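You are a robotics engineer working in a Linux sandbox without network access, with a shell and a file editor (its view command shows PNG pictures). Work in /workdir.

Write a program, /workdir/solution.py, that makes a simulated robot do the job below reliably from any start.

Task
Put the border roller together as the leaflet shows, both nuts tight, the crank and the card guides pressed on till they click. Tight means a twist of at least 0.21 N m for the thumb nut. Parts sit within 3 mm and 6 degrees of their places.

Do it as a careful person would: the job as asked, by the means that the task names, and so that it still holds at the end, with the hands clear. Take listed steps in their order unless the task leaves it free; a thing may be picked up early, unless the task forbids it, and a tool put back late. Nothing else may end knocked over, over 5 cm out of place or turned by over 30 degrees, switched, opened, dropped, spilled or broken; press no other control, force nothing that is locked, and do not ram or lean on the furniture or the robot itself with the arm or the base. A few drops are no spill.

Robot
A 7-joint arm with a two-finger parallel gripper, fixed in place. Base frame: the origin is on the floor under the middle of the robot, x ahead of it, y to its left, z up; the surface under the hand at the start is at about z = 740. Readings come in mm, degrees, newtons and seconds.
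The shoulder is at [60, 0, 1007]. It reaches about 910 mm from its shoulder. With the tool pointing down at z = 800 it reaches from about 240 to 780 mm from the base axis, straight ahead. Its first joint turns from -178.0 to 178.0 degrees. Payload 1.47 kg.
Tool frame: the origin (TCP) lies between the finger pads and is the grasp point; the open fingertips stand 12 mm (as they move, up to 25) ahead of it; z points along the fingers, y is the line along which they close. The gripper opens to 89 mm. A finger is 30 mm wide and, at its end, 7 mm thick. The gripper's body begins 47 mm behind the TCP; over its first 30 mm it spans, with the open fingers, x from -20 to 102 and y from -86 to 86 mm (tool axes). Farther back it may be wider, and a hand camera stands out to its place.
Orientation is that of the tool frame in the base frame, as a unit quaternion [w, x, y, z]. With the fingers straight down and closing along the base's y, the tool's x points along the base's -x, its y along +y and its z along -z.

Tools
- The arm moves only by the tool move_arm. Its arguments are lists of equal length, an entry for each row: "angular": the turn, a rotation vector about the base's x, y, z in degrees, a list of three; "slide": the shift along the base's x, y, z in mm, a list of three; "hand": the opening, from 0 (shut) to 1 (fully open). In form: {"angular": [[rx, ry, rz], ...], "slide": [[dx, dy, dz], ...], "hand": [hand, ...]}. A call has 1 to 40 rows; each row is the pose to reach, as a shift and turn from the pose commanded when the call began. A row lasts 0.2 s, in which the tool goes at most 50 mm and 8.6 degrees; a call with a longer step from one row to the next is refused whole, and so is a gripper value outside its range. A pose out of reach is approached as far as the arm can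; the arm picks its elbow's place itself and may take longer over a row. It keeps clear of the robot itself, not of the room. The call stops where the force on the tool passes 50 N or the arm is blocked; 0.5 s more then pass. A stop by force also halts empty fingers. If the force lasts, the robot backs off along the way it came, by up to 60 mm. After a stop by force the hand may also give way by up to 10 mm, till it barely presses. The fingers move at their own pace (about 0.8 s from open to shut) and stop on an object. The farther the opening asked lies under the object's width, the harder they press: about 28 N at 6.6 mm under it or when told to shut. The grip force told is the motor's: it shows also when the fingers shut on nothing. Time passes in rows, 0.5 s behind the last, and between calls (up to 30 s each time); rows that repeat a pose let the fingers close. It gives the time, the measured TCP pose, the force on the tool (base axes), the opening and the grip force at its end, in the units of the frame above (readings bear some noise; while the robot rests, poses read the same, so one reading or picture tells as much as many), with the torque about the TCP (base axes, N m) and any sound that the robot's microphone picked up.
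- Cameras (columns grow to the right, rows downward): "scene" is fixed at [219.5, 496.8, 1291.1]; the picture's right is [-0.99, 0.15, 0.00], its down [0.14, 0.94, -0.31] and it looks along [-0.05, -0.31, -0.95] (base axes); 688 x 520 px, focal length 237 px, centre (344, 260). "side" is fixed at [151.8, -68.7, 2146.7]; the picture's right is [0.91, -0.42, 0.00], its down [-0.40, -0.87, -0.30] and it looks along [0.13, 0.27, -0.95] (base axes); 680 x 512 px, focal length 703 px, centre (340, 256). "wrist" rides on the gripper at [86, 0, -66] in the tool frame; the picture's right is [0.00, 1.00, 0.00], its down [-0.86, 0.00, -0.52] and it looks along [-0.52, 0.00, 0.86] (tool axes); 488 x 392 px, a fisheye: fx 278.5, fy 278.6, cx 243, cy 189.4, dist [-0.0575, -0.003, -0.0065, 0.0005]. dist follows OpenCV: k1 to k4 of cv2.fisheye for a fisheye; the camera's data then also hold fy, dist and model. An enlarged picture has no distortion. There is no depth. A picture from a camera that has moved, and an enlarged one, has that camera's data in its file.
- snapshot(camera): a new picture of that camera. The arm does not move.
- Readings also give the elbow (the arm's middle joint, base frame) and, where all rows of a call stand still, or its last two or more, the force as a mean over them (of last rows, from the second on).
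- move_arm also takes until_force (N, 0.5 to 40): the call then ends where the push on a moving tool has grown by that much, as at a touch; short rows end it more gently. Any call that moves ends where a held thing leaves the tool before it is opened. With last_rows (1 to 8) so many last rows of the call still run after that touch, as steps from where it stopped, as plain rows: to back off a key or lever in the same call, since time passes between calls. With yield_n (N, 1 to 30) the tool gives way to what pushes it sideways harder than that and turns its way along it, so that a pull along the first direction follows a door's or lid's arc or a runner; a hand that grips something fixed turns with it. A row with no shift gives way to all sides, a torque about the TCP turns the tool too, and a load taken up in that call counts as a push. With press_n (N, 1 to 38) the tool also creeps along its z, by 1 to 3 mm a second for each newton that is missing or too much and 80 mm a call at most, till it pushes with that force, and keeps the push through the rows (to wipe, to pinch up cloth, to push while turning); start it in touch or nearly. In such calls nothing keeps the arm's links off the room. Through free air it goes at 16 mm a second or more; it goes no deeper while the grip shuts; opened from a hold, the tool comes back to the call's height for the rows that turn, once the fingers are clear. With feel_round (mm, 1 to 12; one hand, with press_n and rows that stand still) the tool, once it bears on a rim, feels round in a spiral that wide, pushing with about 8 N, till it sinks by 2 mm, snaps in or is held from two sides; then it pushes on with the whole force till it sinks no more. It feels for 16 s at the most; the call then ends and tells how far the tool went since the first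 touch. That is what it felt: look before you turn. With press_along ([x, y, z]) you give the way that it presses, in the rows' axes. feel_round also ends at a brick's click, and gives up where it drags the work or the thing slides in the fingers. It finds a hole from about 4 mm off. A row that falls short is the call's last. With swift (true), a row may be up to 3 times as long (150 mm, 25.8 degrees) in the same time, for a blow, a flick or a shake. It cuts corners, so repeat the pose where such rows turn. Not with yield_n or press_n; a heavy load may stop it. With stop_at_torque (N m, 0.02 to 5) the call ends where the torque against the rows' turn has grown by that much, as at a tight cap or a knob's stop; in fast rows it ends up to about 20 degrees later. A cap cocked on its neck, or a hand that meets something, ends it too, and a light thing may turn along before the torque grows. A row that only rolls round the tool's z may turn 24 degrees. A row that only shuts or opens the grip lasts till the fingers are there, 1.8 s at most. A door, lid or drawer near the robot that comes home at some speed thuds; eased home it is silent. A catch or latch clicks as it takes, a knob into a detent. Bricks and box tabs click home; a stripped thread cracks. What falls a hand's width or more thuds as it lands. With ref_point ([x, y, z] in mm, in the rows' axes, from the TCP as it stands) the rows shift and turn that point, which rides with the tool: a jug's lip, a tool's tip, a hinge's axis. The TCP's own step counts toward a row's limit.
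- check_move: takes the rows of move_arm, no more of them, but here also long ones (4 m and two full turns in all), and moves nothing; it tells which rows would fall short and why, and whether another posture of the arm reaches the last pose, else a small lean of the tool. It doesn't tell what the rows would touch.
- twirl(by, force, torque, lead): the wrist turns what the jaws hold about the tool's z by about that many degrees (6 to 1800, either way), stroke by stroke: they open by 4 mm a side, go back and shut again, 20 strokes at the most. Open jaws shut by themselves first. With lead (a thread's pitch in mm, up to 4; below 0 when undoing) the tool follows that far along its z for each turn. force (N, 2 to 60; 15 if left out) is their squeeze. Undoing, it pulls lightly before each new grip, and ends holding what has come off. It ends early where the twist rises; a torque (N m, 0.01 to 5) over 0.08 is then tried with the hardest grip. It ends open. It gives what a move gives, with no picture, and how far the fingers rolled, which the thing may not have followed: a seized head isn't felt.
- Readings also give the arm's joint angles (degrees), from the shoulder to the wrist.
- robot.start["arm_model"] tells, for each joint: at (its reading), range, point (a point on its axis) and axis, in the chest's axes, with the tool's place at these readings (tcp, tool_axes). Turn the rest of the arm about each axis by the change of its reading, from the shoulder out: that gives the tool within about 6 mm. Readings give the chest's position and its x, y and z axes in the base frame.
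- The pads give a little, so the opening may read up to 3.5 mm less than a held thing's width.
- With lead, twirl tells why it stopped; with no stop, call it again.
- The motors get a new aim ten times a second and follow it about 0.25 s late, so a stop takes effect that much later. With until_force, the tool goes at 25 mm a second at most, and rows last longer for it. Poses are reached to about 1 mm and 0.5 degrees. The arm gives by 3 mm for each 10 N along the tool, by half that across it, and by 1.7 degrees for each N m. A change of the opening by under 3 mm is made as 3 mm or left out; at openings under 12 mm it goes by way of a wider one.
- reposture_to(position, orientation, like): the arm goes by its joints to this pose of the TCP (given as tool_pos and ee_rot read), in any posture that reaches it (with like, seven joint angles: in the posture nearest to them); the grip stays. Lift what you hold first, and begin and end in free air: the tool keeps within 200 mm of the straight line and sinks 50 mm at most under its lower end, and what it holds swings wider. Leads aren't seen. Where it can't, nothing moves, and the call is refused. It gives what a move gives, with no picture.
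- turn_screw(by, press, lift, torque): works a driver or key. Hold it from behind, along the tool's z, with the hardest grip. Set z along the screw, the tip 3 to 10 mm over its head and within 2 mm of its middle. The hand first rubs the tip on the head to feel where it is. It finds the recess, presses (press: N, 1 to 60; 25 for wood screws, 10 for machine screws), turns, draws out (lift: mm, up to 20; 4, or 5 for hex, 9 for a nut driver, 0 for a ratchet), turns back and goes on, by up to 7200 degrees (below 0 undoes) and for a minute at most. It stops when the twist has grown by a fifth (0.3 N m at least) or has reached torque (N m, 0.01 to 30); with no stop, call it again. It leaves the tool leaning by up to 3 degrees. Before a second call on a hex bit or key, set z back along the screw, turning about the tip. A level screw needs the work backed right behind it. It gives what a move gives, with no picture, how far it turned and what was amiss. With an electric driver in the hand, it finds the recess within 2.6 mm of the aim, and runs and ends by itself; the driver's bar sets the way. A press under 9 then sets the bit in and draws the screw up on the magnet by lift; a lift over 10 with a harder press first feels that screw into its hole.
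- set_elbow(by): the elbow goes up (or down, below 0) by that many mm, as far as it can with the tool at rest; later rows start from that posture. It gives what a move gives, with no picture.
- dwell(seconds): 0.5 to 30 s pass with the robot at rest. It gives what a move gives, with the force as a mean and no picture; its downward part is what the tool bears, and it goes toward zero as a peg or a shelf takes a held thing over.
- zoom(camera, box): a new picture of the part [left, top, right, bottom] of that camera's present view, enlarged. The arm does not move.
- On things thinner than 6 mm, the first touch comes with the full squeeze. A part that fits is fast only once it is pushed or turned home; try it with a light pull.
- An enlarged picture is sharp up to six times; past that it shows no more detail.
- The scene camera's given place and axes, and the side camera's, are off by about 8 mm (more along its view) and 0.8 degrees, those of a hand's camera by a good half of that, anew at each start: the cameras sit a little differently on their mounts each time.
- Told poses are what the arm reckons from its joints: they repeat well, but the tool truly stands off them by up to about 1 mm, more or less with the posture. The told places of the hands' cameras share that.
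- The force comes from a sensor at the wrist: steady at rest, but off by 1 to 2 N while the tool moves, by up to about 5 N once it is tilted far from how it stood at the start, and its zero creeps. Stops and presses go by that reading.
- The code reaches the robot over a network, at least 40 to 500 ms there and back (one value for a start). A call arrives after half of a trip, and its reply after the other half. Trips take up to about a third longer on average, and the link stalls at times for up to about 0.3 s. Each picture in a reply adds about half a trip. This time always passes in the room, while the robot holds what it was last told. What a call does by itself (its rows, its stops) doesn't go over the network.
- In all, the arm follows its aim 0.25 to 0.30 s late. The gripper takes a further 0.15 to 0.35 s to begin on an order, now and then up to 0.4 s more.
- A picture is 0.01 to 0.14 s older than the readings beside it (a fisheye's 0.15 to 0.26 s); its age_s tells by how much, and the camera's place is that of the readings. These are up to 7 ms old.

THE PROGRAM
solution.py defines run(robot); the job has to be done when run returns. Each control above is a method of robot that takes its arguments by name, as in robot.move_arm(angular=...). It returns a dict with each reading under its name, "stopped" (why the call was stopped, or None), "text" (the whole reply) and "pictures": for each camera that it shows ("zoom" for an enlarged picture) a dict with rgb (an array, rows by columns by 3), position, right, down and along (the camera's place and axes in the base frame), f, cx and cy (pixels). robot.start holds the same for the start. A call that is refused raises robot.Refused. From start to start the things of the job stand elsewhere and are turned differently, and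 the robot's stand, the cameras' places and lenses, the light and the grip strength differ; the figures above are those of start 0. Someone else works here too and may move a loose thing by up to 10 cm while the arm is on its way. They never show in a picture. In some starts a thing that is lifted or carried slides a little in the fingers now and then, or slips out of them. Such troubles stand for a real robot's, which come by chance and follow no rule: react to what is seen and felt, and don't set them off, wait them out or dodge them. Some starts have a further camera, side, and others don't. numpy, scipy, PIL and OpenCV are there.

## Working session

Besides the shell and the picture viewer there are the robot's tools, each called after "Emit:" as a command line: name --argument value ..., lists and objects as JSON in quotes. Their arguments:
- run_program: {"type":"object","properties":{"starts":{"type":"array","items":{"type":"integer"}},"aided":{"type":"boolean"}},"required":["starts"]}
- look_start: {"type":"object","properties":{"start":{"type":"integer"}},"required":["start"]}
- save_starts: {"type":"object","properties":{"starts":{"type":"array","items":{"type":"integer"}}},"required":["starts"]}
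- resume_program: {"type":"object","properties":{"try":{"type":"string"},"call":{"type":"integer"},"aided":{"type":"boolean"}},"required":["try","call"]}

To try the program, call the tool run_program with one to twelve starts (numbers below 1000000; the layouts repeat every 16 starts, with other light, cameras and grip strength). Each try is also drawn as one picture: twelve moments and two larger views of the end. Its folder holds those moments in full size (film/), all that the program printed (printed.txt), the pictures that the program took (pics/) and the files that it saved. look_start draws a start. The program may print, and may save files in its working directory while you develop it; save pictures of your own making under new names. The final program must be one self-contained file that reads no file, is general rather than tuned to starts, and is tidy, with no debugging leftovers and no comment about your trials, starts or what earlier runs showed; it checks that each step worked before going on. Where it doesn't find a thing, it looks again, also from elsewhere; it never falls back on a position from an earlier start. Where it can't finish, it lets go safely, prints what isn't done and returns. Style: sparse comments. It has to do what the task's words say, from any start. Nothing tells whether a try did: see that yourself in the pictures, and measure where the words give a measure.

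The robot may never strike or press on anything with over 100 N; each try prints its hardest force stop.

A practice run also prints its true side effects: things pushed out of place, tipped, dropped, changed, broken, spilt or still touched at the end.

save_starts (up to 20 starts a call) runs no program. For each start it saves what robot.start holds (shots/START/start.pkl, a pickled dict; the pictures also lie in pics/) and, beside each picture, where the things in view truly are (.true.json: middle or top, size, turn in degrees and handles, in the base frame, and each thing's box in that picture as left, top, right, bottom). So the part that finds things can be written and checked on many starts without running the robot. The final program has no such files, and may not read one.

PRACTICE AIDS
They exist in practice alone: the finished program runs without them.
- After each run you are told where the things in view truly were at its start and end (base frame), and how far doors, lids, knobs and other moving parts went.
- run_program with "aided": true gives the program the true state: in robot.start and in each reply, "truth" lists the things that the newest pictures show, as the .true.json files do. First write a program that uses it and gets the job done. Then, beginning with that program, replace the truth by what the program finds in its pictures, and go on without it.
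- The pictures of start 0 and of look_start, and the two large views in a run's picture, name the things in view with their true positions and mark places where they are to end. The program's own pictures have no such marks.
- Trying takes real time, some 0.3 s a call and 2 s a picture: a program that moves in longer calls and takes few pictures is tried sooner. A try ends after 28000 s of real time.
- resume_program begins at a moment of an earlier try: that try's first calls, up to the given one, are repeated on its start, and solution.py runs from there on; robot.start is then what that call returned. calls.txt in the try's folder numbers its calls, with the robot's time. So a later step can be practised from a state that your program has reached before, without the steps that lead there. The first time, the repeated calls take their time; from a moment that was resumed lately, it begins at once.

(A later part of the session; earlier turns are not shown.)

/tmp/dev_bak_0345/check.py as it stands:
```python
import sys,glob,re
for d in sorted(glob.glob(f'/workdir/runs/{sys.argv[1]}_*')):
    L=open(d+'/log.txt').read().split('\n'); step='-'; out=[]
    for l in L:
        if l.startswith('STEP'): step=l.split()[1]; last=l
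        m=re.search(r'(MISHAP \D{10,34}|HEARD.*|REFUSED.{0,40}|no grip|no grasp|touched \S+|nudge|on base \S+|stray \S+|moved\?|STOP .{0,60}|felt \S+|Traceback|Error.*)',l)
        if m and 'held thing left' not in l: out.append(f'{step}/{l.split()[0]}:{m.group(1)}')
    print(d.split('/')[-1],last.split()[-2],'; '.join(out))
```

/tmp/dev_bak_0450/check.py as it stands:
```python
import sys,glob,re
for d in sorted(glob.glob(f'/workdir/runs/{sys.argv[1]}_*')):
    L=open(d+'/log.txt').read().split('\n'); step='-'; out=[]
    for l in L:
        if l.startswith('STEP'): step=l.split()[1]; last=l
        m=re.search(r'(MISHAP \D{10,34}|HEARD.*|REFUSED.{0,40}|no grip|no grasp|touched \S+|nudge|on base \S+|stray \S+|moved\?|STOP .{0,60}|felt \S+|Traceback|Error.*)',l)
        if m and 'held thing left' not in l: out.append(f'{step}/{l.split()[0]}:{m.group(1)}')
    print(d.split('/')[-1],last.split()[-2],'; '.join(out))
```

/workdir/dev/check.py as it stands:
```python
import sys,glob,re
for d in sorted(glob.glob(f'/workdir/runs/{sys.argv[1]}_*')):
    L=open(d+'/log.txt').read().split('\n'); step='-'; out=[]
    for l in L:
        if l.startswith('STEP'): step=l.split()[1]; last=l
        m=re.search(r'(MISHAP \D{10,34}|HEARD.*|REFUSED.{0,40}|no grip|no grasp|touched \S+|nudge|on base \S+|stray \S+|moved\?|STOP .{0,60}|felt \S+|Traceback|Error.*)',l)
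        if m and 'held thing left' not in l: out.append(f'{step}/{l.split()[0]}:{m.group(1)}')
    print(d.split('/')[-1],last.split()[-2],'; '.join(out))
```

Emit:
run_program --starts '[160,163,166,167,168,169,170,171,172,173,174,175]'

```text
start 160: the program ran to its end; ended at 1428 s after 556 calls; force stops 0; side effects: none; picture: runs/040_start160/film.png
truly, at the start (base frame, mm): roller base middle [359.0, 303.0, 798.0], turned 52.0 degrees; bearing block middle [354.0, 506.0, 759.0], turned -23.0 degrees; bearing block middle [87.0, 451.0, 759.0], turned 80.0 degrees; bearing block middle [59.0, 399.0, 759.0], turned -124.0 degrees; bearing block middle [27.0, 495.0, 759.0], turned -95.0 degrees; pressure pad middle [178.0, 303.0, 750.0], turned 30.0 degrees; pressure pad middle [563.0, -14.0, 750.0], turned -49.0 degrees; plain roller middle [497.0, 129.0, 766.0], turned 45.0 degrees; dotted roller middle [546.0, 166.0, 766.0], turned 45.0 degrees; feed table middle [255.0, 418.0, 766.0], turned 140.0 degrees; exit table middle [112.0, 562.0, 766.0], turned 89.0 degrees; top bridge middle [243.0, 648.0, 752.0], turned 54.0 degrees; card guide middle [154.0, 358.0, 753.0], turned 138.0 degrees; card guide middle [486.0, 332.0, 753.0], turned -136.0 degrees; thumb nut middle [463.0, -35.0, 755.0], turned 153.0 degrees; thumb nut middle [480.0, 32.0, 755.0], turned 71.0 degrees
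truly, at the end (base frame, mm): roller base middle [359.0, 303.0, 798.0], turned 51.0 degrees; bearing block middle [394.0, 346.0, 777.0], turned -129.0 degrees; bearing block middle [325.0, 260.0, 804.0], turned 52.0 degrees; bearing block middle [325.0, 260.0, 777.0], turned -129.0 degrees; bearing block middle [394.0, 347.0, 804.0], turned -129.0 degrees; pressure pad middle [325.0, 260.0, 821.0], turned -129.0 degrees; pressure pad middle [393.0, 346.0, 821.0], turned -128.0 degrees; plain roller middle [360.0, 304.0, 785.0], turned -39.0 degrees; dotted roller middle [364.0, 309.0, 811.0], turned -38.0 degrees; feed table middle [401.0, 270.0, 777.0], turned -129.0 degrees; exit table middle [317.0, 337.0, 777.0], turned 52.0 degrees; top bridge middle [360.0, 303.0, 831.0], turned 51.0 degrees; card guide middle [416.0, 289.0, 803.0], turned 45.0 degrees; card guide middle [386.0, 251.0, 803.0], turned 46.0 degrees; thumb nut middle [380.0, 357.0, 846.0], turned -86.0 degrees; thumb nut middle [338.0, 250.0, 846.0], turned 92.0 degrees
DONE

start 163: the program ran to its end; ended at 1555 s after 642 calls; force stops 0; side effects: none; picture: runs/040_start163/film.png
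truly, at the start (base frame, mm): roller base middle [399.0, 380.0, 798.0], turned -47.0 degrees; bearing block middle [476.0, 271.0, 759.0], turned -150.0 degrees; bearing block middle [235.0, 682.0, 759.0], turned -85.0 degrees; bearing block middle [42.0, 541.0, 759.0], turned 104.0 degrees; bearing block middle [221.0, 597.0, 759.0], turned 176.0 degrees; pressure pad middle [339.0, 214.0, 750.0], turned -15.0 degrees; pressure pad middle [526.0, -13.0, 750.0], turned -178.0 degrees; plain roller middle [534.0, 165.0, 766.0], turned 43.0 degrees; dotted roller middle [584.0, 199.0, 766.0], turned 43.0 degrees; feed table middle [269.0, 478.0, 766.0], turned -47.0 degrees; exit table middle [137.0, 640.0, 763.0], turned 126.0 degrees; top bridge middle [331.0, 566.0, 752.0], turned -122.0 degrees; card guide middle [385.0, 517.0, 753.0], turned -5.0 degrees; card guide middle [606.0, 340.0, 753.0], turned 151.0 degrees; thumb nut middle [701.0, 165.0, 755.0], turned -46.0 degrees; thumb nut middle [665.0, 211.0, 755.0], turned 132.0 degrees
truly, at the end (base frame, mm): roller base middle [399.0, 380.0, 798.0], turned -48.0 degrees; bearing block middle [362.0, 421.0, 804.0], turned -48.0 degrees; bearing block middle [362.0, 420.0, 777.0], turned 133.0 degrees; bearing block middle [436.0, 339.0, 804.0], turned -48.0 degrees; bearing block middle [436.0, 340.0, 777.0], turned -48.0 degrees; pressure pad middle [362.0, 421.0, 821.0], turned -48.0 degrees; pressure pad middle [436.0, 340.0, 821.0], turned -48.0 degrees; plain roller middle [399.0, 380.0, 785.0], turned 43.0 degrees; dotted roller middle [404.0, 375.0, 811.0], turned -138.0 degrees; feed table middle [360.0, 344.0, 777.0], turned 133.0 degrees; exit table middle [439.0, 417.0, 777.0], turned 132.0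 degrees; top bridge middle [399.0, 380.0, 831.0], turned -48.0 degrees; card guide middle [376.0, 326.0, 803.0], turned 63.0 degrees; card guide middle [343.0, 361.0, 803.0], turned 2.0 degrees; thumb nut middle [350.0, 409.0, 846.0], turned 14.0 degrees; thumb nut middle [449.0, 351.0, 846.0], turned -141.0 degrees
With the feed table: the part slipped out of the fingers.
With the exit table: the base is not where it was.
DONE

start 166: the program ran to its end; ended at 1351 s after 578 calls; force stops 0; side effects: none; picture: runs/040_start166/film.png
truly, at the start (base frame, mm): roller base middle [408.0, -111.0, 798.0], turned -24.0 degrees; bearing block middle [348.0, 86.0, 759.0], turned -9.0 degrees; bearing block middle [435.0, 179.0, 759.0], turned 67.0 degrees; bearing block middle [274.0, 167.0, 759.0], turned -63.0 degrees; bearing block middle [347.0, 164.0, 759.0], turned -169.0 degrees; pressure pad middle [371.0, 21.0, 750.0], turned 95.0 degrees; pressure pad middle [425.0, -439.0, 750.0], turned -83.0 degrees; plain roller middle [392.0, -322.0, 766.0], turned 1.0 degrees; dotted roller middle [452.0, -330.0, 766.0], turned 1.0 degrees; feed table middle [436.0, 78.0, 766.0], turned -87.0 degrees; exit table middle [399.0, 283.0, 766.0], turned -20.0 degrees; top bridge middle [511.0, 170.0, 752.0], turned 84.0 degrees; card guide middle [582.0, -140.0, 753.0], turned 9.0 degrees; card guide middle [517.0, 38.0, 753.0], turned 17.0 degrees; thumb nut middle [307.0, -298.0, 755.0], turned -172.0 degrees; thumb nut middle [479.0, -465.0, 755.0], turned -90.0 degrees
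truly, at the end (base frame, mm): roller base middle [408.0, -111.0, 798.0], turned -24.0 degrees; bearing block middle [358.0, -88.0, 777.0], turned -24.0 degrees; bearing block middle [459.0, -134.0, 777.0], turned -24.0 degrees; bearing block middle [458.0, -134.0, 804.0], turned 155.0 degrees; bearing block middle [358.0, -88.0, 804.0], turned 156.0 degrees; pressure pad middle [358.0, -88.0, 821.0], turned -24.0 degrees; pressure pad middle [458.0, -134.0, 821.0], turned -23.0 degrees; plain roller middle [408.0, -111.0, 785.0], turned 66.0 degrees; dotted roller middle [415.0, -114.0, 811.0], turned -114.0 degrees; feed table middle [386.0, -160.0, 777.0], turned 155.0 degrees; exit table middle [430.0, -62.0, 777.0], turned -25.0 degrees; top bridge middle [408.0, -111.0, 831.0], turned 156.0 degrees; card guide middle [364.0, -150.0, 803.0], turned -36.0 degrees; card guide middle [408.0, -170.0, 803.0], turned -34.0 degrees; thumb nut middle [465.0, -118.0, 846.0], turned -92.0 degrees; thumb nut middle [351.0, -104.0, 846.0], turned -123.0 degrees
With the thumb nut: the part slipped out of the fingers.
DONE

start 167: the program ran to its end; ended at 1212 s after 559 calls; force stops 0; side effects: none; picture: runs/040_start167/film.png
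truly, at the start (base frame, mm): roller base middle [434.0, 183.0, 798.0], turned 9.0 degrees; bearing block middle [270.0, 246.0, 759.0], turned -45.0 degrees; bearing block middle [388.0, 397.0, 759.0], turned 23.0 degrees; bearing block middle [244.0, 378.0, 759.0], turned -138.0 degrees; bearing block middle [129.0, 365.0, 759.0], turned -125.0 degrees; pressure pad middle [517.0, 39.0, 750.0], turned 84.0 degrees; pressure pad middle [771.0, 55.0, 750.0], turned 156.0 degrees; plain roller middle [615.0, 26.0, 766.0], turned 45.0 degrees; dotted roller middle [663.0, 63.0, 766.0], turned 45.0 degrees; feed table middle [333.0, 325.0, 766.0], turned -45.0 degrees; exit table middle [145.0, 457.0, 763.0], turned 7.0 degrees; top bridge middle [290.0, 517.0, 752.0], turned 65.0 degrees; card guide middle [686.0, 225.0, 753.0], turned -148.0 degrees; card guide middle [540.0, 273.0, 753.0], turned -3.0 degrees; thumb nut middle [614.0, -164.0, 755.0], turned 103.0 degrees; thumb nut middle [672.0, -122.0, 755.0], turned 123.0 degrees
truly, at the end (base frame, mm): roller base middle [433.0, 183.0, 798.0], turned 9.0 degrees; bearing block middle [379.0, 174.0, 777.0], turned -171.0 degrees; bearing block middle [488.0, 191.0, 777.0], turned 9.0 degrees; bearing block middle [487.0, 191.0, 804.0], turned -171.0 degrees; bearing block middle [379.0, 174.0, 804.0], turned -171.0 degrees; pressure pad middle [379.0, 174.0, 821.0], turned -171.0 degrees; pressure pad middle [488.0, 191.0, 821.0], turned -170.0 degrees; plain roller middle [434.0, 182.0, 785.0], turned -81.0 degrees; dotted roller middle [441.0, 184.0, 811.0], turned -81.0 degrees; feed table middle [441.0, 129.0, 777.0], turned 9.0 degrees; exit table middle [425.0, 236.0, 777.0], turned -171.0 degrees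; top bridge middle [434.0, 182.0, 831.0], turned 9.0 degrees; card guide middle [465.0, 133.0, 803.0], turned 88.0 degrees; card guide middle [418.0, 126.0, 803.0], turned 22.0 degrees; thumb nut middle [485.0, 208.0, 846.0], turned 155.0 degrees; thumb nut middle [381.0, 157.0, 846.0], turned -41.0 degrees
DONE

start 168: the program ran to its end; ended at 1389 s after 589 calls; force stops 0; side effects: none; picture: runs/040_start168/film.png
truly, at the start (base frame, mm): roller base middle [506.0, 274.0, 798.0], turned -43.0 degrees; bearing block middle [404.0, 160.0, 759.0], turned -43.0 degrees; bearing block middle [122.0, 393.0, 759.0], turned -61.0 degrees; bearing block middle [326.0, 564.0, 759.0], turned 72.0 degrees; bearing block middle [206.0, 305.0, 759.0], turned 44.0 degrees; pressure pad middle [555.0, 90.0, 750.0], turned 41.0 degrees; pressure pad middle [742.0, -25.0, 750.0], turned -167.0 degrees; plain roller middle [657.0, 70.0, 766.0], turned 47.0 degrees; dotted roller middle [705.0, 108.0, 766.0], turned 47.0 degrees; feed table middle [352.0, 228.0, 766.0], turned -32.0 degrees; exit table middle [227.0, 393.0, 766.0], turned 70.0 degrees; top bridge middle [397.0, 486.0, 752.0], turned -43.0 degrees; card guide middle [486.0, 145.0, 753.0], turned 110.0 degrees; card guide middle [399.0, 383.0, 753.0], turned 126.0 degrees; thumb nut middle [674.0, -93.0, 755.0], turned 72.0 degrees; thumb nut middle [823.0, 141.0, 755.0], turned 106.0 degrees
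truly, at the end (base frame, mm): roller base middle [506.0, 274.0, 798.0], turned -43.0 degrees; bearing block middle [466.0, 312.0, 804.0], turned -43.0 degrees; bearing block middle [547.0, 237.0, 804.0], turned -43.0 degrees; bearing block middle [546.0, 236.0, 777.0], turned 137.0 degrees; bearing block middle [466.0, 311.0, 777.0], turned -43.0 degrees; pressure pad middle [546.0, 236.0, 821.0], turned -44.0 degrees; pressure pad middle [466.0, 312.0, 821.0], turned -43.0 degrees; plain roller middle [507.0, 273.0, 785.0], turned -133.0 degrees; dotted roller middle [512.0, 270.0, 811.0], turned -133.0 degrees; feed table middle [470.0, 235.0, 777.0], turned -43.0 degrees; exit table middle [543.0, 314.0, 777.0], turned 137.0 degrees; top bridge middle [507.0, 274.0, 831.0], turned 137.0 degrees; card guide middle [452.0, 251.0, 803.0], turned -179.0 degrees; card guide middle [487.0, 218.0, 803.0], turned 4.0 degrees; thumb nut middle [455.0, 299.0, 846.0], turned 76.0 degrees; thumb nut middle [558.0, 249.0, 846.0], turned -124.0 degrees
DONE

start 169: the program ran to its end; ended at 1177 s after 541 calls; force stops 0; side effects: none; picture: runs/040_start169/film.png
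truly, at the start (base frame, mm): roller base middle [430.0, 327.0, 798.0], turned -46.0 degrees; bearing block middle [243.0, 286.0, 759.0], turned -98.0 degrees; bearing block middle [145.0, 448.0, 759.0], turned 111.0 degrees; bearing block middle [193.0, 612.0, 759.0], turned -89.0 degrees; bearing block middle [75.0, 431.0, 759.0], turned 70.0 degrees; pressure pad middle [402.0, 121.0, 750.0], turned -83.0 degrees; pressure pad middle [628.0, 8.0, 750.0], turned -152.0 degrees; plain roller middle [570.0, 115.0, 766.0], turned 44.0 degrees; dotted roller middle [619.0, 150.0, 766.0], turned 44.0 degrees; feed table middle [320.0, 222.0, 766.0], turned 137.0 degrees; exit table middle [128.0, 554.0, 763.0], turned 160.0 degrees; top bridge middle [255.0, 411.0, 752.0], turned -13.0 degrees; card guide middle [649.0, 318.0, 753.0], turned -49.0 degrees; card guide middle [640.0, 264.0, 753.0], turned 58.0 degrees; thumb nut middle [570.0, 37.0, 755.0], turned -2.0 degrees; thumb nut middle [743.0, 114.0, 755.0], turned 107.0 degrees
truly, at the end (base frame, mm): roller base middle [430.0, 327.0, 798.0], turned -46.0 degrees; bearing block middle [469.0, 287.0, 777.0], turned 134.0 degrees; bearing block middle [393.0, 367.0, 804.0], turned 134.0 degrees; bearing block middle [469.0, 287.0, 804.0], turned 134.0 degrees; bearing block middle [393.0, 366.0, 777.0], turned -46.0 degrees; pressure pad middle [392.0, 367.0, 821.0], turned 133.0 degrees; pressure pad middle [468.0, 287.0, 821.0], turned -46.0 degrees; plain roller middle [431.0, 327.0, 785.0], turned 44.0 degrees; dotted roller middle [436.0, 322.0, 811.0], turned -136.0 degrees; feed table middle [391.0, 290.0, 777.0], turned 134.0 degrees; exit table middle [469.0, 364.0, 777.0], turned -46.0 degrees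; top bridge middle [430.0, 327.0, 831.0], turned -46.0 degrees; card guide middle [375.0, 307.0, 803.0], turned -161.0 degrees; card guide middle [408.0, 272.0, 803.0], turned 43.0 degrees; thumb nut middle [481.0, 299.0, 846.0], turned 84.0 degrees; thumb nut middle [380.0, 355.0, 846.0], turned 25.0 degrees
DONE

start 170: the program ran to its end; ended at 1558 s after 752 calls; force stops 0; side effects: none; picture: runs/040_start170/film.png
truly, at the start (base frame, mm): roller base middle [451.0, 383.0, 798.0], turned -46.0 degrees; bearing block middle [407.0, 243.0, 759.0], turned -166.0 degrees; bearing block middle [164.0, 434.0, 759.0], turned -28.0 degrees; bearing block middle [220.0, 666.0, 759.0], turned -20.0 degrees; bearing block middle [115.0, 538.0, 759.0], turned 32.0 degrees; pressure pad middle [290.0, 349.0, 750.0], turned -151.0 degrees; pressure pad middle [655.0, 13.0, 747.0], turned -48.0 degrees; plain roller middle [593.0, 172.0, 766.0], turned 44.0 degrees; dotted roller middle [642.0, 208.0, 766.0], turned 44.0 degrees; feed table middle [343.0, 465.0, 766.0], turned 76.0 degrees; exit table middle [298.0, 545.0, 766.0], turned -125.0 degrees; top bridge middle [369.0, 697.0, 752.0], turned -63.0 degrees; card guide middle [543.0, 333.0, 753.0], turned 142.0 degrees; card guide middle [459.0, 525.0, 753.0], turned -61.0 degrees; thumb nut middle [579.0, 1.0, 755.0], turned -46.0 degrees; thumb nut middle [754.0, 222.0, 755.0], turned -50.0 degrees
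truly, at the end (base frame, mm): roller base middle [452.0, 383.0, 798.0], turned -46.0 degrees; bearing block middle [413.0, 423.0, 804.0], turned 134.0 degrees; bearing block middle [413.0, 423.0, 777.0], turned 134.0 degrees; bearing block middle [490.0, 344.0, 804.0], turned -46.0 degrees; bearing block middle [490.0, 344.0, 777.0], turned -46.0 degrees; pressure pad middle [413.0, 423.0, 821.0], turned -45.0 degrees; pressure pad middle [490.0, 344.0, 821.0], turned -46.0 degrees; plain roller middle [452.0, 384.0, 785.0], turned 44.0 degrees; dotted roller middle [457.0, 378.0, 811.0], turned 44.0 degrees; feed table middle [413.0, 346.0, 777.0], turned 135.0 degrees; exit table middle [490.0, 421.0, 777.0], turned 134.0 degrees; top bridge middle [451.0, 384.0, 831.0], turned -46.0 degrees; card guide middle [396.0, 363.0, 803.0], turned 4.0 degrees; card guide middle [430.0, 329.0, 803.0], turned 66.0 degrees; thumb nut middle [502.0, 356.0, 846.0], turned -103.0 degrees; thumb nut middle [401.0, 411.0, 846.0], turned -71.0 degrees
With the thumb nut: the part slipped out of the fingers.
With the thumb nut: the part slipped out of the fingers.
DONE

start 171: the program ran to its end; ended at 1333 s after 567 calls; force stops 0; side effects: none; picture: runs/040_start171/film.png
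truly, at the start (base frame, mm): roller base middle [437.0, 256.0, 798.0], turned 139.0 degrees; bearing block middle [423.0, 401.0, 759.0], turned 166.0 degrees; bearing block middle [162.0, 555.0, 759.0], turned 120.0 degrees; bearing block middle [123.0, 472.0, 759.0], turned -4.0 degrees; bearing block middle [292.0, 466.0, 759.0], turned 128.0 degrees; pressure pad middle [516.0, 185.0, 750.0], turned 153.0 degrees; pressure pad middle [761.0, 174.0, 750.0], turned 60.0 degrees; plain roller middle [585.0, 111.0, 766.0], turned 45.0 degrees; dotted roller middle [633.0, 147.0, 766.0], turned 45.0 degrees; feed table middle [336.0, 356.0, 766.0], turned 20.0 degrees; exit table middle [239.0, 502.0, 766.0], turned 72.0 degrees; top bridge middle [340.0, 537.0, 752.0], turned -45.0 degrees; card guide middle [330.0, 438.0, 753.0], turned 28.0 degrees; card guide middle [555.0, 311.0, 753.0], turned -132.0 degrees; thumb nut middle [653.0, 14.0, 755.0], turned 160.0 degrees; thumb nut middle [536.0, -26.0, 755.0], turned 132.0 degrees
truly, at the end (base frame, mm): roller base middle [437.0, 256.0, 798.0], turned 139.0 degrees; bearing block middle [396.0, 292.0, 777.0], turned -41.0 degrees; bearing block middle [396.0, 292.0, 804.0], turned 139.0 degrees; bearing block middle [479.0, 220.0, 804.0], turned 139.0 degrees; bearing block middle [479.0, 220.0, 777.0], turned 139.0 degrees; pressure pad middle [478.0, 220.0, 821.0], turned -41.0 degrees; pressure pad middle [396.0, 292.0, 821.0], turned -41.0 degrees; plain roller middle [438.0, 256.0, 785.0], turned 49.0 degrees; dotted roller middle [432.0, 262.0, 811.0], turned -131.0 degrees; feed table middle [472.0, 297.0, 777.0], turned -41.0 degrees; exit table middle [402.0, 215.0, 777.0], turned 139.0 degrees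; top bridge middle [438.0, 256.0, 831.0], turned 139.0 degrees; card guide middle [454.0, 312.0, 803.0], turned 72.0 degrees; card guide middle [491.0, 281.0, 803.0], turned 51.0 degrees; thumb nut middle [490.0, 233.0, 846.0], turned 83.0 degrees; thumb nut middle [384.0, 279.0, 846.0], turned -62.0 degrees
DONE

start 172: the program ran to its end; ended at 1222 s after 544 calls; force stops 0; side effects: none; picture: runs/040_start172/film.png
truly, at the start (base frame, mm): roller base middle [507.0, 203.0, 798.0], turned -143.0 degrees; bearing block middle [430.0, 82.0, 759.0], turned 59.0 degrees; bearing block middle [276.0, 405.0, 759.0], turned -151.0 degrees; bearing block middle [155.0, 313.0, 759.0], turned -38.0 degrees; bearing block middle [193.0, 432.0, 759.0], turned -141.0 degrees; pressure pad middle [231.0, 223.0, 750.0], turned -160.0 degrees; pressure pad middle [695.0, -109.0, 750.0], turned 179.0 degrees; plain roller middle [611.0, 16.0, 766.0], turned 43.0 degrees; dotted roller middle [661.0, 51.0, 766.0], turned 43.0 degrees; feed table middle [331.0, 317.0, 766.0], turned -126.0 degrees; exit table middle [236.0, 488.0, 766.0], turned 78.0 degrees; top bridge middle [406.0, 456.0, 752.0], turned -6.0 degrees; card guide middle [413.0, 157.0, 753.0], turned 71.0 degrees; card guide middle [339.0, 101.0, 753.0], turned 106.0 degrees; thumb nut middle [714.0, 63.0, 755.0], turned 43.0 degrees; thumb nut middle [771.0, -30.0, 755.0], turned -119.0 degrees
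truly, at the end (base frame, mm): roller base middle [507.0, 203.0, 798.0], turned -143.0 degrees; bearing block middle [464.0, 170.0, 804.0], turned -142.0 degrees; bearing block middle [551.0, 237.0, 804.0], turned -142.0 degrees; bearing block middle [551.0, 237.0, 777.0], turned -143.0 degrees; bearing block middle [464.0, 170.0, 777.0], turned -143.0 degrees; pressure pad middle [551.0, 236.0, 821.0], turned 38.0 degrees; pressure pad middle [464.0, 170.0, 821.0], turned -143.0 degrees; plain roller middle [508.0, 204.0, 785.0], turned -52.0 degrees; dotted roller middle [501.0, 199.0, 811.0], turned 127.0 degrees; feed table middle [475.0, 246.0, 777.0], turned -143.0 degrees; exit table middle [540.0, 160.0, 777.0], turned 37.0 degrees; top bridge middle [508.0, 203.0, 831.0], turned -143.0 degrees; card guide middle [456.0, 232.0, 803.0], turned 27.0 degrees; card guide middle [494.0, 261.0, 803.0], turned 45.0 degrees; thumb nut middle [541.0, 250.0, 846.0], turned 171.0 degrees; thumb nut middle [474.0, 156.0, 846.0], turned 100.0 degrees
DONE

start 173: the program ran to its end; ended at 1594 s after 630 calls; force stops 0; side effects: none; picture: runs/040_start173/film.png
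truly, at the start (base frame, mm): roller base middle [457.0, -111.0, 798.0], turned -90.0 degrees; bearing block middle [328.0, -219.0, 759.0], turned 123.0 degrees; bearing block middle [372.0, 62.0, 759.0], turned 42.0 degrees; bearing block middle [335.0, 274.0, 758.0], turned -47.0 degrees; bearing block middle [270.0, 165.0, 759.0], turned 14.0 degrees; pressure pad middle [583.0, -237.0, 750.0], turned 149.0 degrees; pressure pad middle [398.0, -488.0, 750.0], turned 160.0 degrees; plain roller middle [411.0, -361.0, 766.0], turned 0.0 degrees; dotted roller middle [471.0, -370.0, 766.0], turned 0.0 degrees; feed table middle [282.0, -32.0, 766.0], turned 98.0 degrees; exit table middle [447.0, 172.0, 766.0], turned 100.0 degrees; top bridge middle [629.0, 130.0, 752.0], turned 3.0 degrees; card guide middle [516.0, -292.0, 753.0], turned 135.0 degrees; card guide middle [524.0, 18.0, 753.0], turned -34.0 degrees; thumb nut middle [298.0, -444.0, 755.0], turned -137.0 degrees; thumb nut middle [503.0, -483.0, 755.0], turned -119.0 degrees
truly, at the end (base frame, mm): roller base middle [457.0, -112.0, 798.0], turned -90.0 degrees; bearing block middle [458.0, -57.0, 804.0], turned 90.0 degrees; bearing block middle [458.0, -57.0, 777.0], turned -90.0 degrees; bearing block middle [458.0, -167.0, 804.0], turned -91.0 degrees; bearing block middle [457.0, -167.0, 777.0], turned 90.0 degrees; pressure pad middle [458.0, -167.0, 821.0], turned 89.0 degrees; pressure pad middle [458.0, -57.0, 821.0], turned 89.0 degrees; plain roller middle [458.0, -112.0, 785.0], turned 0.0 degrees; dotted roller middle [458.0, -119.0, 812.0], turned 180.0 degrees; feed table middle [403.0, -112.0, 777.0], turned 90.0 degrees; exit table middle [512.0, -112.0, 777.0], turned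 -90.0 degrees; top bridge middle [458.0, -111.0, 831.0], turned 90.0 degrees; card guide middle [403.0, -136.0, 803.0], turned -42.0 degrees; card guide middle [403.0, -88.0, 803.0], turned -19.0 degrees; thumb nut middle [474.0, -167.0, 846.0], turned 106.0 degrees; thumb nut middle [441.0, -57.0, 846.0], turned -97.0 degrees
With the bearing block: the part slipped out of the fingers.
DONE

start 174: the program ran to its end; ended at 1399 s after 601 calls; force stops 0; side effects: none; picture: runs/040_start174/film.png
truly, at the start (base frame, mm): roller base middle [264.0, 445.0, 798.0], turned -48.0 degrees; bearing block middle [274.0, 596.0, 759.0], turned -53.0 degrees; bearing block middle [-6.0, 487.0, 759.0], turned 90.0 degrees; bearing block middle [25.0, 572.0, 759.0], turned 46.0 degrees; bearing block middle [-31.0, 550.0, 759.0], turned 74.0 degrees; pressure pad middle [314.0, 235.0, 750.0], turned -170.0 degrees; pressure pad middle [617.0, 347.0, 750.0], turned 168.0 degrees; plain roller middle [399.0, 230.0, 766.0], turned 42.0 degrees; dotted roller middle [449.0, 264.0, 766.0], turned 42.0 degrees; feed table middle [168.0, 535.0, 766.0], turned -30.0 degrees; exit table middle [-91.0, 632.0, 763.0], turned 101.0 degrees; top bridge middle [95.0, 696.0, 752.0], turned -36.0 degrees; card guide middle [410.0, 528.0, 753.0], turned -46.0 degrees; card guide middle [153.0, 309.0, 753.0], turned 62.0 degrees; thumb nut middle [346.0, 90.0, 755.0], turned -48.0 degrees; thumb nut middle [472.0, 110.0, 755.0], turned 176.0 degrees
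truly, at the end (base frame, mm): roller base middle [264.0, 445.0, 798.0], turned -48.0 degrees; bearing block middle [301.0, 405.0, 777.0], turned -48.0 degrees; bearing block middle [228.0, 486.0, 804.0], turned -48.0 degrees; bearing block middle [227.0, 486.0, 777.0], turned 132.0 degrees; bearing block middle [302.0, 405.0, 804.0], turned -48.0 degrees; pressure pad middle [227.0, 486.0, 821.0], turned -47.0 degrees; pressure pad middle [301.0, 405.0, 821.0], turned -48.0 degrees; plain roller middle [264.0, 445.0, 785.0], turned -138.0 degrees; dotted roller middle [270.0, 440.0, 811.0], turned -138.0 degrees; feed table middle [224.0, 409.0, 777.0], turned 132.0 degrees; exit table middle [304.0, 482.0, 777.0], turned -47.0 degrees; top bridge middle [265.0, 445.0, 831.0], turned -48.0 degrees; card guide middle [240.0, 391.0, 803.0], turned -171.0 degrees; card guide middle [208.0, 427.0, 803.0], turned 14.0 degrees; thumb nut middle [314.0, 416.0, 846.0], turned -167.0 degrees; thumb nut middle [215.0, 474.0, 846.0], turned -103.0 degrees
DONE

start 175: the program ran to its end; ended at 1529 s after 722 calls; force stops 0; side effects: none; picture: runs/040_start175/film.png
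truly, at the start (base frame, mm): roller base middle [513.0, 298.0, 798.0], turned -80.0 degrees; bearing block middle [593.0, 540.0, 759.0], turned -116.0 degrees; bearing block middle [307.0, 516.0, 759.0], turned 31.0 degrees; bearing block middle [187.0, 550.0, 758.0], turned 161.0 degrees; bearing block middle [366.0, 635.0, 759.0], turned -59.0 degrees; pressure pad middle [703.0, 329.0, 750.0], turned -60.0 degrees; pressure pad middle [656.0, -11.0, 750.0], turned -176.0 degrees; plain roller middle [689.0, 144.0, 766.0], turned 42.0 degrees; dotted roller middle [739.0, 179.0, 766.0], turned 42.0 degrees; feed table middle [436.0, 477.0, 766.0], turned 102.0 degrees; exit table middle [236.0, 689.0, 760.0], turned -144.0 degrees; top bridge middle [462.0, 580.0, 752.0], turned -48.0 degrees; card guide middle [654.0, 340.0, 753.0], turned 172.0 degrees; card guide middle [396.0, 385.0, 753.0], turned 17.0 degrees; thumb nut middle [814.0, 84.0, 755.0], turned 78.0 degrees; thumb nut middle [749.0, 42.0, 755.0], turned 54.0 degrees
truly, at the end (base frame, mm): roller base middle [514.0, 298.0, 798.0], turned -80.0 degrees; bearing block middle [524.0, 244.0, 777.0], turned -79.0 degrees; bearing block middle [504.0, 353.0, 777.0], turned 100.0 degrees; bearing block middle [524.0, 244.0, 804.0], turned 101.0 degrees; bearing block middle [504.0, 352.0, 804.0], turned 101.0 degrees; pressure pad middle [504.0, 352.0, 821.0], turned 101.0 degrees; pressure pad middle [523.0, 244.0, 821.0], turned -79.0 degrees; plain roller middle [514.0, 299.0, 785.0], turned 10.0 degrees; dotted roller middle [516.0, 290.0, 811.0], turned -170.0 degrees; feed table middle [461.0, 289.0, 777.0], turned -80.0 degrees; exit table middle [567.0, 308.0, 777.0], turned -80.0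 degrees; top bridge middle [514.0, 298.0, 831.0], turned -79.0 degrees; card guide middle [456.0, 312.0, 803.0], turned -29.0 degrees; card guide middle [465.0, 265.0, 803.0], turned 52.0 degrees; thumb nut middle [487.0, 349.0, 846.0], turned 123.0 degrees; thumb nut middle [540.0, 247.0, 846.0], turned -94.0 degrees
DONE
```

```bash
cd /workdir/dev; python3 check.py 040; grep -h "twirl" ../runs/040_start16[06]/log.txt | cut -c1-330; grep -h " take " ../runs/040_*/log.txt | awk '$3!=0' | head -20
```

```text
040_start160 533 0/80:felt 0.33; 4/190:felt -0.04; 10/422:felt -0.92; 11/447:felt -1.16; 13/497:felt -0.36; 14/526:felt -0.78
040_start163 618 3/148:MISHAP the part slipped out of the finger; 3/164:on base 0.74; 4/263:MISHAP the base is not where it was ['mou; 11/533:felt -1.43
040_start166 554 3/149:felt 0.1; 4/176:felt 0.31; 10/388:felt -1.6; 11/410:felt -0.46; 14/484:MISHAP the part slipped out of the finger; 14/504:on base 0.81
040_start167 532 6/225:moved?; 6/242:touched 8.77; 6/256:touched 3.08; 8/361:felt 0.31; 11/444:felt -1.36; 15/556:felt 0.29
040_start168 542 
040_start169 515 15/538:felt -0.17
040_start170 731 3/146:felt 0.86; 6/243:moved?; 14/594:HEARD thud; 14/594:MISHAP the part slipped out of the finger; 14/679:MISHAP the part slipped out of the finger; 14/698:on base 0.77
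040_start171 538 -/1:REFUSED reposture_to it found no way there; not; 3/139:moved?; 3/170:felt 0.83; 11/449:felt -0.56
040_start172 518 1/106:felt 1.09; 3/156:felt 0.24; 7/332:felt 0.86; 10/406:felt -0.16; 11/429:felt -0.49
040_start173 601 3/181:felt 0.98; 8/363:MISHAP the part slipped out of the finger; 11/506:felt -0.7
040_start174 577 5/198:nudge; 5/233:REFUSED reposture_to it found no way there; not
040_start175 670 11/560:felt -1.78
   498 twirl 3.31 fingers rolled: 990.0 | strokes: 7 {'fingers rolled': 990.0, 'strokes': 7}
   499 twirl -0.09 fingers rolled: 900.0 | strokes: 6 {'fingers rolled': 900.0, 'strokes': 6}
   500 twirl -0.89 fingers rolled: 303.0 | strokes: 4 | stopped: the twist at the wrist rose to the torque asked for {'fingers rolled': 303.0, 'strokes': 4}
   527 twirl 3.01 fingers rolled: 1040.0 | strokes: 7 {'fingers rolled': 1040.0, 'strokes': 7}
   528 twirl -0.29 fingers rolled: 900.0 | strokes: 6 {'fingers rolled': 900.0, 'strokes': 6}
   529 twirl -0.39 fingers rolled: 221.0 | strokes: 4 | stopped: the twist at the wrist rose to the torque asked for {'fingers rolled': 221.0, 'strokes': 4}
   465 twirl 4.01 fingers rolled: 1120.0 | strokes: 7 {'fingers rolled': 1120.0, 'strokes': 7}
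   466 twirl 1.11 fingers rolled: 900.0 | strokes: 6 {'fingers rolled': 900.0, 'strokes': 6}
   467 twirl 0.61 fingers rolled: 144.0 | strokes: 4 | stopped: the twist at the wrist rose to the torque asked for {'fingers rolled': 144.0, 'strokes': 4}
   548 twirl 3.11 fingers rolled: 1140.0 | strokes: 7 {'fingers rolled': 1140.0, 'strokes': 7}
   549 twirl 1.61 fingers rolled: 900.0 | strokes: 6 {'fingers rolled': 900.0, 'strokes': 6}
   550 twirl 1.31 fingers rolled: 133.0 | strokes: 3 | stopped: the twist at the wrist rose to the torque asked for {'fingers rolled': 133.0, 'strokes': 3}
   544 take 6.0 0.74 [ 0.82 -0.01 -1.07 -0.05 -1.16 -0.04] [331.45 565.53 752.59]
   403 take 3.0 0.66 [-0.27 -0.23 -0.67  0.03  0.69  0.03] [516.66  38.97 752.15]
   461 take 3.0 0.96 [-1.46  0.7  -0.84 -0.51  0.24 -0.12] [339.69 536.28 751.43]
```

View /workdir/runs/040_start170/film.png

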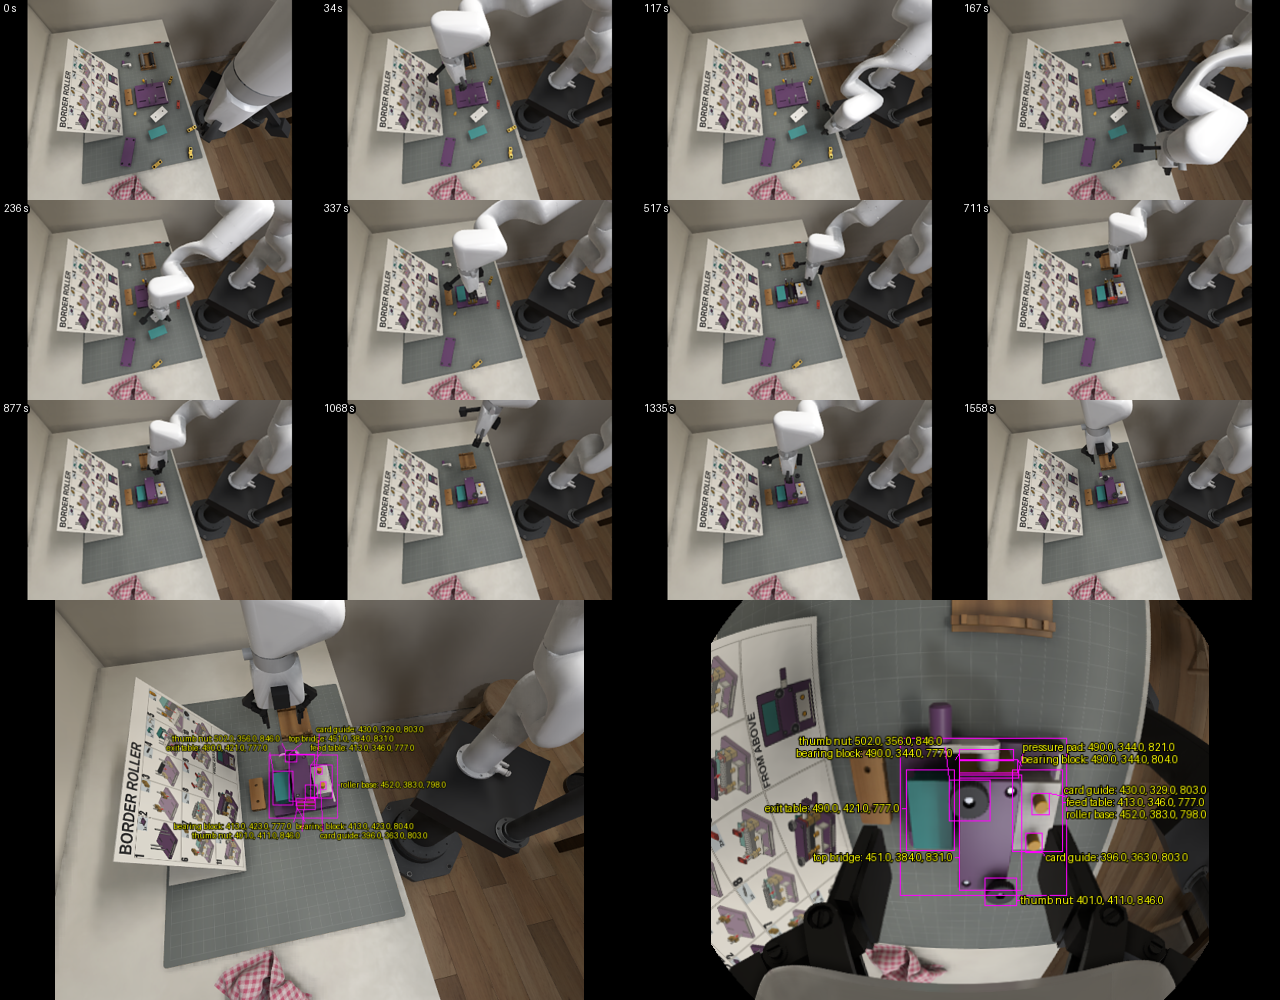

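```bash
cd /workdir/dev; python3 fin.py; cp /workdir/solution.py /workdir/final_041.py; cd /workdir; python3 -c "import solution"; grep -n "#" solution.py; grep -nE "open\(|pickle|truth|imwrite|traceback|\blog\(|note\(|said\(" solution.py; cat dev/p2_parts.py
```

```text
attrs never read set()
unused def run
undefined set()
unused global _
2226 lines; longest 120
20:# ---------------------------------------------------------------- poses
105:# ---------------------------------------------------------------- shapes
225:# ---------------------------------------------------------------- the kit
461:# ---------------------------------------------------------------- pictures
685:# ---------------------------------------------------------------- finding parts by their colour
817:                if kind is FEED and rest in (1, 2):  # in the shade, white is as grey as the mat
936:# ---------------------------------------------------------------- the arm
1143:# ---------------------------------------------------------------- the bench: what lies where, and free ways
1455:# ---------------------------------------------------------------- taking parts and laying them down
1492:            bonus = 0.08 * touching(starts[0][None, :3, 3], self.clutter, 3)  # over wood, it lies in the cradle
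1854:        roll = 8 if held.kind is CRANK else 0.3  # it is held by two round ends
1909:# ---------------------------------------------------------------- the job
483:        self.tones = cv2.GaussianBlur(np.log(self.rgb.astype(np.float32) + 25), (0, 0), 0.9)
581:    for span in np.geomspace(span, 0.6, int(3 * np.log(span / 0.6)) + 2):
698:    level = np.log(pixels.mean(1))
709:    dy, dx = np.gradient(np.log(smooth.mean(2) + 25))
# ---------------------------------------------------------------- the kit

SIDES = (-1, 1)
POST_X, POST_Y, POST_TOP = 55.0, 17.0, 105.0
DECK, BLOCK, NOTCH, PAD, BRIDGE, TABLE, SLOT = 18.0, 26.5, 15.0, 8.0, 12.0, 40.0, 7.0
MAT, CRADLE = 6.0, 7.5
LYING = (6, 6, 1.5, 2, 2, 8)


def finger_reach(width):
    """How far the fingertips stand ahead of the TCP."""
    return np.sqrt(55 ** 2 - (width / 2 - 8.9) ** 2) - 29.8


@lru_cache(None)
def hand_shape(width, whole):
    tip, solids = finger_reach(width), []
    for side in SIDES:
        for half, corners in (
                (15, [(0, 0), (7, 0), (7, 17), (0, 17)]),
                (15, [(0, 16), (13, 16), (14, 37), (0, 37)]),
                (18, [(2, 36), (15, 36), (46, 62), (52, 80), (36, 90), (-2, 72)])):
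            solids.append(np.array([[x, side * (width / 2 + out), tip - back]
                                    for out, back in corners for x in (-half, half)]))
    if not whole:
        return Shape(solids + [box(70, 130, -120, -42)])
    solids += [np.vstack([rect(46, 100, -49), rect(58, 106, -85), rect(78, 96, -150)]),
               box(84, 112, -250, -150, corner=38), box(26, 46, -144, -83, (-45, 0)), box(36, 32, -96, -48, (87, 0)),
               np.vstack([rect(24, 14, -75, (84, 0)), rect(24, 14, -132, (38, 0))])]
    return Shape(solids)


def hand(width, whole=True):
    """The gripper at an opening: whole, or only what can hide things from its camera."""
    return hand_shape(round(width), whole)


def grip_pose(point, closing, approach, width, depth, aside=0.0):
    """The tool pose that has `point` at `depth` behind the fingertips and `aside` of the pads' middle."""
    R = np.column_stack([np.cross(closing, approach), closing, approach])
    return pose(np.asarray(point, float) - R @ [aside, 0, finger_reach(width) - depth], R)


def patch(*ranges):
    return np.array(list(product(*(np.linspace(a, b, int((b - a) / 1.5) + 1) for a, b in ranges))))


class Kind:
    """A kind of part.

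    colour: the names of the colour masks in which it shows.
    rests: the directions that can point up when it lies still, the one that it is taken from first.
    faces: (closing axis, width, points between the two faces) for any grip that only moves it.
    grips: (point, closing axis, approach, width, depth) for the grips that it is mounted with.
    mirror, spin: whether half a turn about z leaves it the same; the axis that it is round about.
    coloured: the one solid that bears the colour, if not all do.
    topple: how far short of a better rest it may be let go, as it then tips over by itself.
    """

    def __init__(self, name, shape, colour, rests, faces=(), grips=(), mirror=True, spin=None, coloured=None, topple=0):
        self.name, self.shape, self.colour = name, shape, colour
        self.faces, self.spin, self.topple = faces, spin, topple
        self.coloured = shape if coloured is None else Shape([shape.solids[coloured]])
        self.twins = [np.eye(4), turn(Z, 180)] if mirror else [np.eye(4)]
        normals = -ConvexHull(np.vstack(shape.solids)).equations[:, :3]
        ups = [up if spin is not None else normals[(normals @ up).argmax()] for up in rests]
        self.rests = [swing(up, Z) for up in ups]
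        self.grips = [(grip_pose(point, side * closing, approach, width, depth), width)
                      for point, closing, approach, width, depth in grips for side in SIDES]

    def lookalikes(self):
        """Sets of moves that lead to poses whose outline is easily taken for the true one's."""
        if self.spin is None or not self.spin[0]:
            return []
        return [[pose(shift * Y, rot(Z, yaw)) for shift, yaw in product((0, -3, 3), (0, -4, 4))],
                [pose(shift * X) for shift in (0, -7, 7)]]

    def tidy(self, T):
        """The same placing, with a round part spun so that its y axis lies level."""
        if self.spin is None or abs(T[2, :3] @ self.spin) > 0.9:
            return T
        up = T[2, :3] - self.spin * (T[2, :3] @ self.spin)
        wanted = Z if self.spin[0] else X
        return T @ turn(self.spin, np.degrees(np.arctan2(np.cross(wanted, up) @ self.spin, wanted @ up)))

    def variants(self, T):
        T = self.tidy(T)
        if self.spin is not None and abs(T[2, :3] @ self.spin) > 0.9:
            return [T @ turn(self.spin, a) for a in range(0, 360, 20)]
        return [T @ S for S in self.twins]

    def rest_of(self, T):
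        """The nearest rest, the twin of the pose that is nearest to it, and the tilt from it."""
        tilt, rest, k = min((angle((self.tidy(T) @ S)[2, :3], R[2]), i, k)
                            for i, R in enumerate(self.rests) for k, S in enumerate(self.twins))
        return rest, self.tidy(T) @ self.twins[k], tilt

    def better_rests(self, rest):
        """The rests, a quarter turn from this one, that come before it."""
        return [i for i in range(rest) if angle(self.rests[i][2], self.rests[rest][2]) < 120]

    def release(self, now, rest):
        """How the part is held when it is let go on its way from one rest to another."""
        return self.rests[rest] @ rot(unit(np.cross(self.rests[now][2], self.rests[rest][2])), self.topple)

    @lru_cache(None)
    def passing_grips(self, up, floor, then):
        """Grips that clear the floor both as the part lies and as it is laid down: (cost, grip, width).

        `up` and `then` point up at these two times, in the part's axes; `floor` is the floor's place along `up`.
        """
        ups, options = np.array([up, then]), []
        floors = np.array([floor, (self.shape.vertices @ ups[1]).min()])
        for rank, (closing, width, points) in enumerate(self.faces):
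            if abs(ups[0] @ closing) > 0.45 or (abs(ups[1] @ closing) > 0.2 and up != then):
                continue
            down = -unit(ups[0] - closing * (ups[0] @ closing))
            for side, lean, zone in product(SIDES, range(-65, 66, 5), (range(-6, 7, 2), (-14, -12), (12, 14))):
                approach = rot(closing, lean) @ down
                R = np.column_stack([np.cross(side * closing, approach), side * closing, approach])
                tilts = np.degrees(np.arctan2(ups @ R[:, 0], -ups @ approach))
                if tilts.min() < -33 or tilts.max() > 66:
                    continue
                depth, aside = np.array(list(product(range(-2, 13), zone))).T
                tips = points.mean(0) + depth[:, None] * approach - aside[:, None] * R[:, 0]
                local = (points - tips[:, None]) @ R
                worth = np.mean((np.abs(local[..., 0]) < 14.5) & (local[..., 2] < -0.5), axis=1) - np.abs(aside) / 200
                worth *= (tips @ ups.T - 15 * np.abs(ups @ R[:, 0]) - floors).min(1) > 1.2
                k = len(worth) - 1 - worth[::-1].argmax()
                grip = grip_pose(points.mean(0), side * closing, approach, width, depth[k], aside[k])
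                if worth[k] > 0.2 and not self.shape.touches(apply(grip, hand(width + 2).skin), 0):
                    cost = np.abs(tilts).sum() / 25 + max(0, -tilts.min() - 20) / 8 + 3 * max(0, 0.7 - worth[k])
                    cost += abs(aside[k]) / 20 + 2 * min(rank, 3) * (self in (GUIDES, CRANK))
                    options.append((cost, grip, width))
        return options

    def lying(self, R, place):
        """The pose, turned by R, with the part's middle over a place on a surface."""
        middle = R @ self.shape.middle
        return pose(np.asarray(place) - [middle[0], middle[1], (self.shape.vertices @ R[2]).min()], R)

    def middle(self, T):
        return apply(T, self.shape.middle)

    def bottom(self, T):
        return apply(T, self.shape.vertices)[:, 2].min()

    def miss(self, T, goal):
        """The distance and angle between two poses, symmetry aside."""
        if self.spin is None:
            return min(((reach(T, goal), apart(T @ S, goal)[1]) for S in self.twins), key=lambda m: m[1])
        return reach(T, goal), min(angle((T @ S)[:3, :3] @ self.spin, goal[:3, :3] @ self.spin) for S in self.twins)


def holes(radius, z, places):
    return [(ring(radius, z, at), Z) for at in places]


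def table_kind(name, colour, lines):
    solids = [box(86, 44, TABLE - 5.1, TABLE)] + [box(5, 36.2, 0, TABLE - 5.1, (i * 36, 0)) for i in SIDES]
    faces = [(Y, 44, patch((-20, 20), (0, 0), (34.5, 40))), (X, 77, patch((0, 0), (-18, 18), (0, 30)))]
    faces += [(Y, 36, patch((i * 36 - 2.5, i * 36 + 2.5), (0, 0), (0, 30))) for i in SIDES]
    faces += [(Z, 40, patch((i * 36 - 2.5, i * 36 + 2.5), (-18, 18), (20, 20))) for i in SIDES]
    return Kind(name, Shape(solids, lines, creased=True), colour, [Z, X + 0.13 * Z, Y + 0.11 * Z, -Z], faces,
                [((0, 0, TABLE), Y, -Z, 44, 9)])


def roller_kind(name, colour, stub):
    solids = [rod(13, -46, 46, bevels=(0.8, 0.8)), rod(5, -64, 64, bevels=(0.5, 0.5))]
    if stub:
        solids.append(rod(3.9, 64, 81, bevels=(0, 1.2)))
    return Kind(name, Shape([along_x(s) for s in solids]), colour, [Z], [(Y, 26, patch((-25, 25), (0, 0), (0, 0)))],
                [((0, 0, 0), Y, -Z, 26, 7)], mirror=not stub, spin=X, coloured=0)


POSTS = [(0, j * POST_Y) for j in SIDES]
CORNERS = [(i * POST_X, j * POST_Y) for i in SIDES for j in SIDES]
GUIDE_HOLES = [(i * 24, 0) for i in SIDES]

BASE = Kind('base', Shape(
    [box(140, 176, 0.6, DECK, corner=4.4, bevel=0.5)]
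    + [rod(3.9, DECK, POST_TOP if x * y > 0 else 89.4, (x, y), (0, 1.2)) for x, y in CORNERS],
    [(rect(6.2, 37.3, DECK, (i * 36, j * 54)), Z) for i in SIDES for j in SIDES]
    + [(rect(120.4, 5.2, DECK + 0.2, (0, -82.6)), Z)]), 'purple lilac', [Z], mirror=False, coloured=0)
BLOCKS = Kind('bearing block', Shape(
    [box(16.2, 50.2, 0, NOTCH)] + [box(16.2, 19.7, NOTCH, 25, (0, j * 15.25)) for j in SIDES],
    holes(4.5, 25, POSTS)), 'yellow brass', [Z, X, Y, -Z],
    [(Y, 50, patch((-8, 8), (0, 0), (0, 26))), (X, 16, patch((0, 0), (-25, 25), (0, 26))),
     (Z, 26, patch((-8, 8), (-25, 25), (13, 13)))],
    [((0, 0, BLOCK), Y, -Z, 50, 8.5)])
PADS = Kind('pressure pad', Shape([box(16, 50, 0, PAD, bevel=1)], holes(4.4, PAD - 1, POSTS)), 'red', [Z, X],
            [(Y, 50, patch((-8, 8), (0, 0), (0, 7))), (X, 16, patch((0, 0), (-25, 25), (0, 7)))],
            [((0, 0, PAD), Y, -Z, 50, 6.5)], topple=40)
TOP = Kind('top bridge', Shape([box(130, 50, 0, BRIDGE, corner=4.3, bevel=1.1)], holes(4.5, BRIDGE - 1.1, CORNERS)),
           'purple lilac', [Z], [(Y, 50, patch((-25, 25), (0, 0), (0, 11)))], [((0, 0, BRIDGE), Y, -Z, 50, 9.5)])
FEED = table_kind('feed table', 'white chalk ivory', holes(3.2, TABLE, GUIDE_HOLES))
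EXIT = table_kind('exit table', 'teal aqua', [])
PLAIN = roller_kind('plain roller', 'black soot', stub=False)
DOTTED = roller_kind('dotted roller', 'dotted', stub=True)
NUTS = Kind('thumb nut', Shape(
    [rod(8.5, 0, 8.3), rod(15.25, 8.3, 18.3, bevels=(1.4, 1.4))], holes(4.75, 18.3, [(0, 0)])),
    'black knob', [Z, X, -Z], [(Y, 30, patch((0, 0), (0, 0), (9, 17)))], [((0, 0, 18), Y, -Z, 30, 10)],
    mirror=False, spin=Z)
GUIDES = Kind('card guide', Shape(
    [rod(6.92, 0, 15.9, bevels=(0.5, 0.5)), rod(2.9, -5.7, 0, bevels=(1, 0))]), 'yellow', [X, -Z],
    [(Y, 14, patch((0, 0), (0, 0), (0.7, 15.3))), (Z, 22, patch((-3, 3), (-3, 3), (5.1, 5.1)))],
    mirror=False, spin=Z, topple=30)
GUIDES.grips = [(grip_pose((-5.5, 0, 10.5), -Y, rot(Y, -65) @ -X, 14, 0, -15), 14)]
CRANK = Kind('crank', Shape(
    [along_x(s) for s in (rod(9, 0, 16), np.vstack([rod(9, 16, 23), rod(8.9, 16, 23, (40, 0))]),
                          rod(8.9, 23, 55, (40, 0), (0, 2)))], [(along_x(ring(4.3, 0)), -X)]),
    'purple lilac', [Z, -Z],
    [(Y, 58, patch((10, 32), (20, 20), (0, 0))), (Y, 18, patch((28, 52), (40, 40), (0, 0))),
     (X, 23, patch((11.5, 11.5), (-6, 6), (-6, 6))), (X, 39, patch((35.5, 35.5), (34, 46), (-6, 6)))]
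    + [(rot(X, a) @ Y, 18, patch((28, 52), (40, 40), (0, 0))) for a in range(30, 180, 30)],
    [((26, 20, 0), Y, side * Z, 58, 6.5) for side in SIDES], mirror=False, coloured=2)

KIT = {BLOCKS: 4, PADS: 2, TOP: 1, FEED: 1, EXIT: 1, PLAIN: 1, DOTTED: 1, NUTS: 2, GUIDES: 2, CRANK: 1}
LEAFLET = Shape([np.array([[i * 222, y, z] for i in SIDES for y, z in ((-4, 0), (148, 265), (203, 0))])])


class Thing:
    def __init__(self, kind, T, merit=0.0):
        self.kind, self.T, self.merit = kind, T, merit
        self.sure, self.felt = True, -np.inf

    @property
    def middle(self):
        return self.kind.middle(self.T)

    def raised(self, view, by):
        """The pose that looks the same in a view but lies higher."""
        ray = self.middle - view.frame[:3, 3]
        return shifted(self.T, ray * by / ray[2])
```

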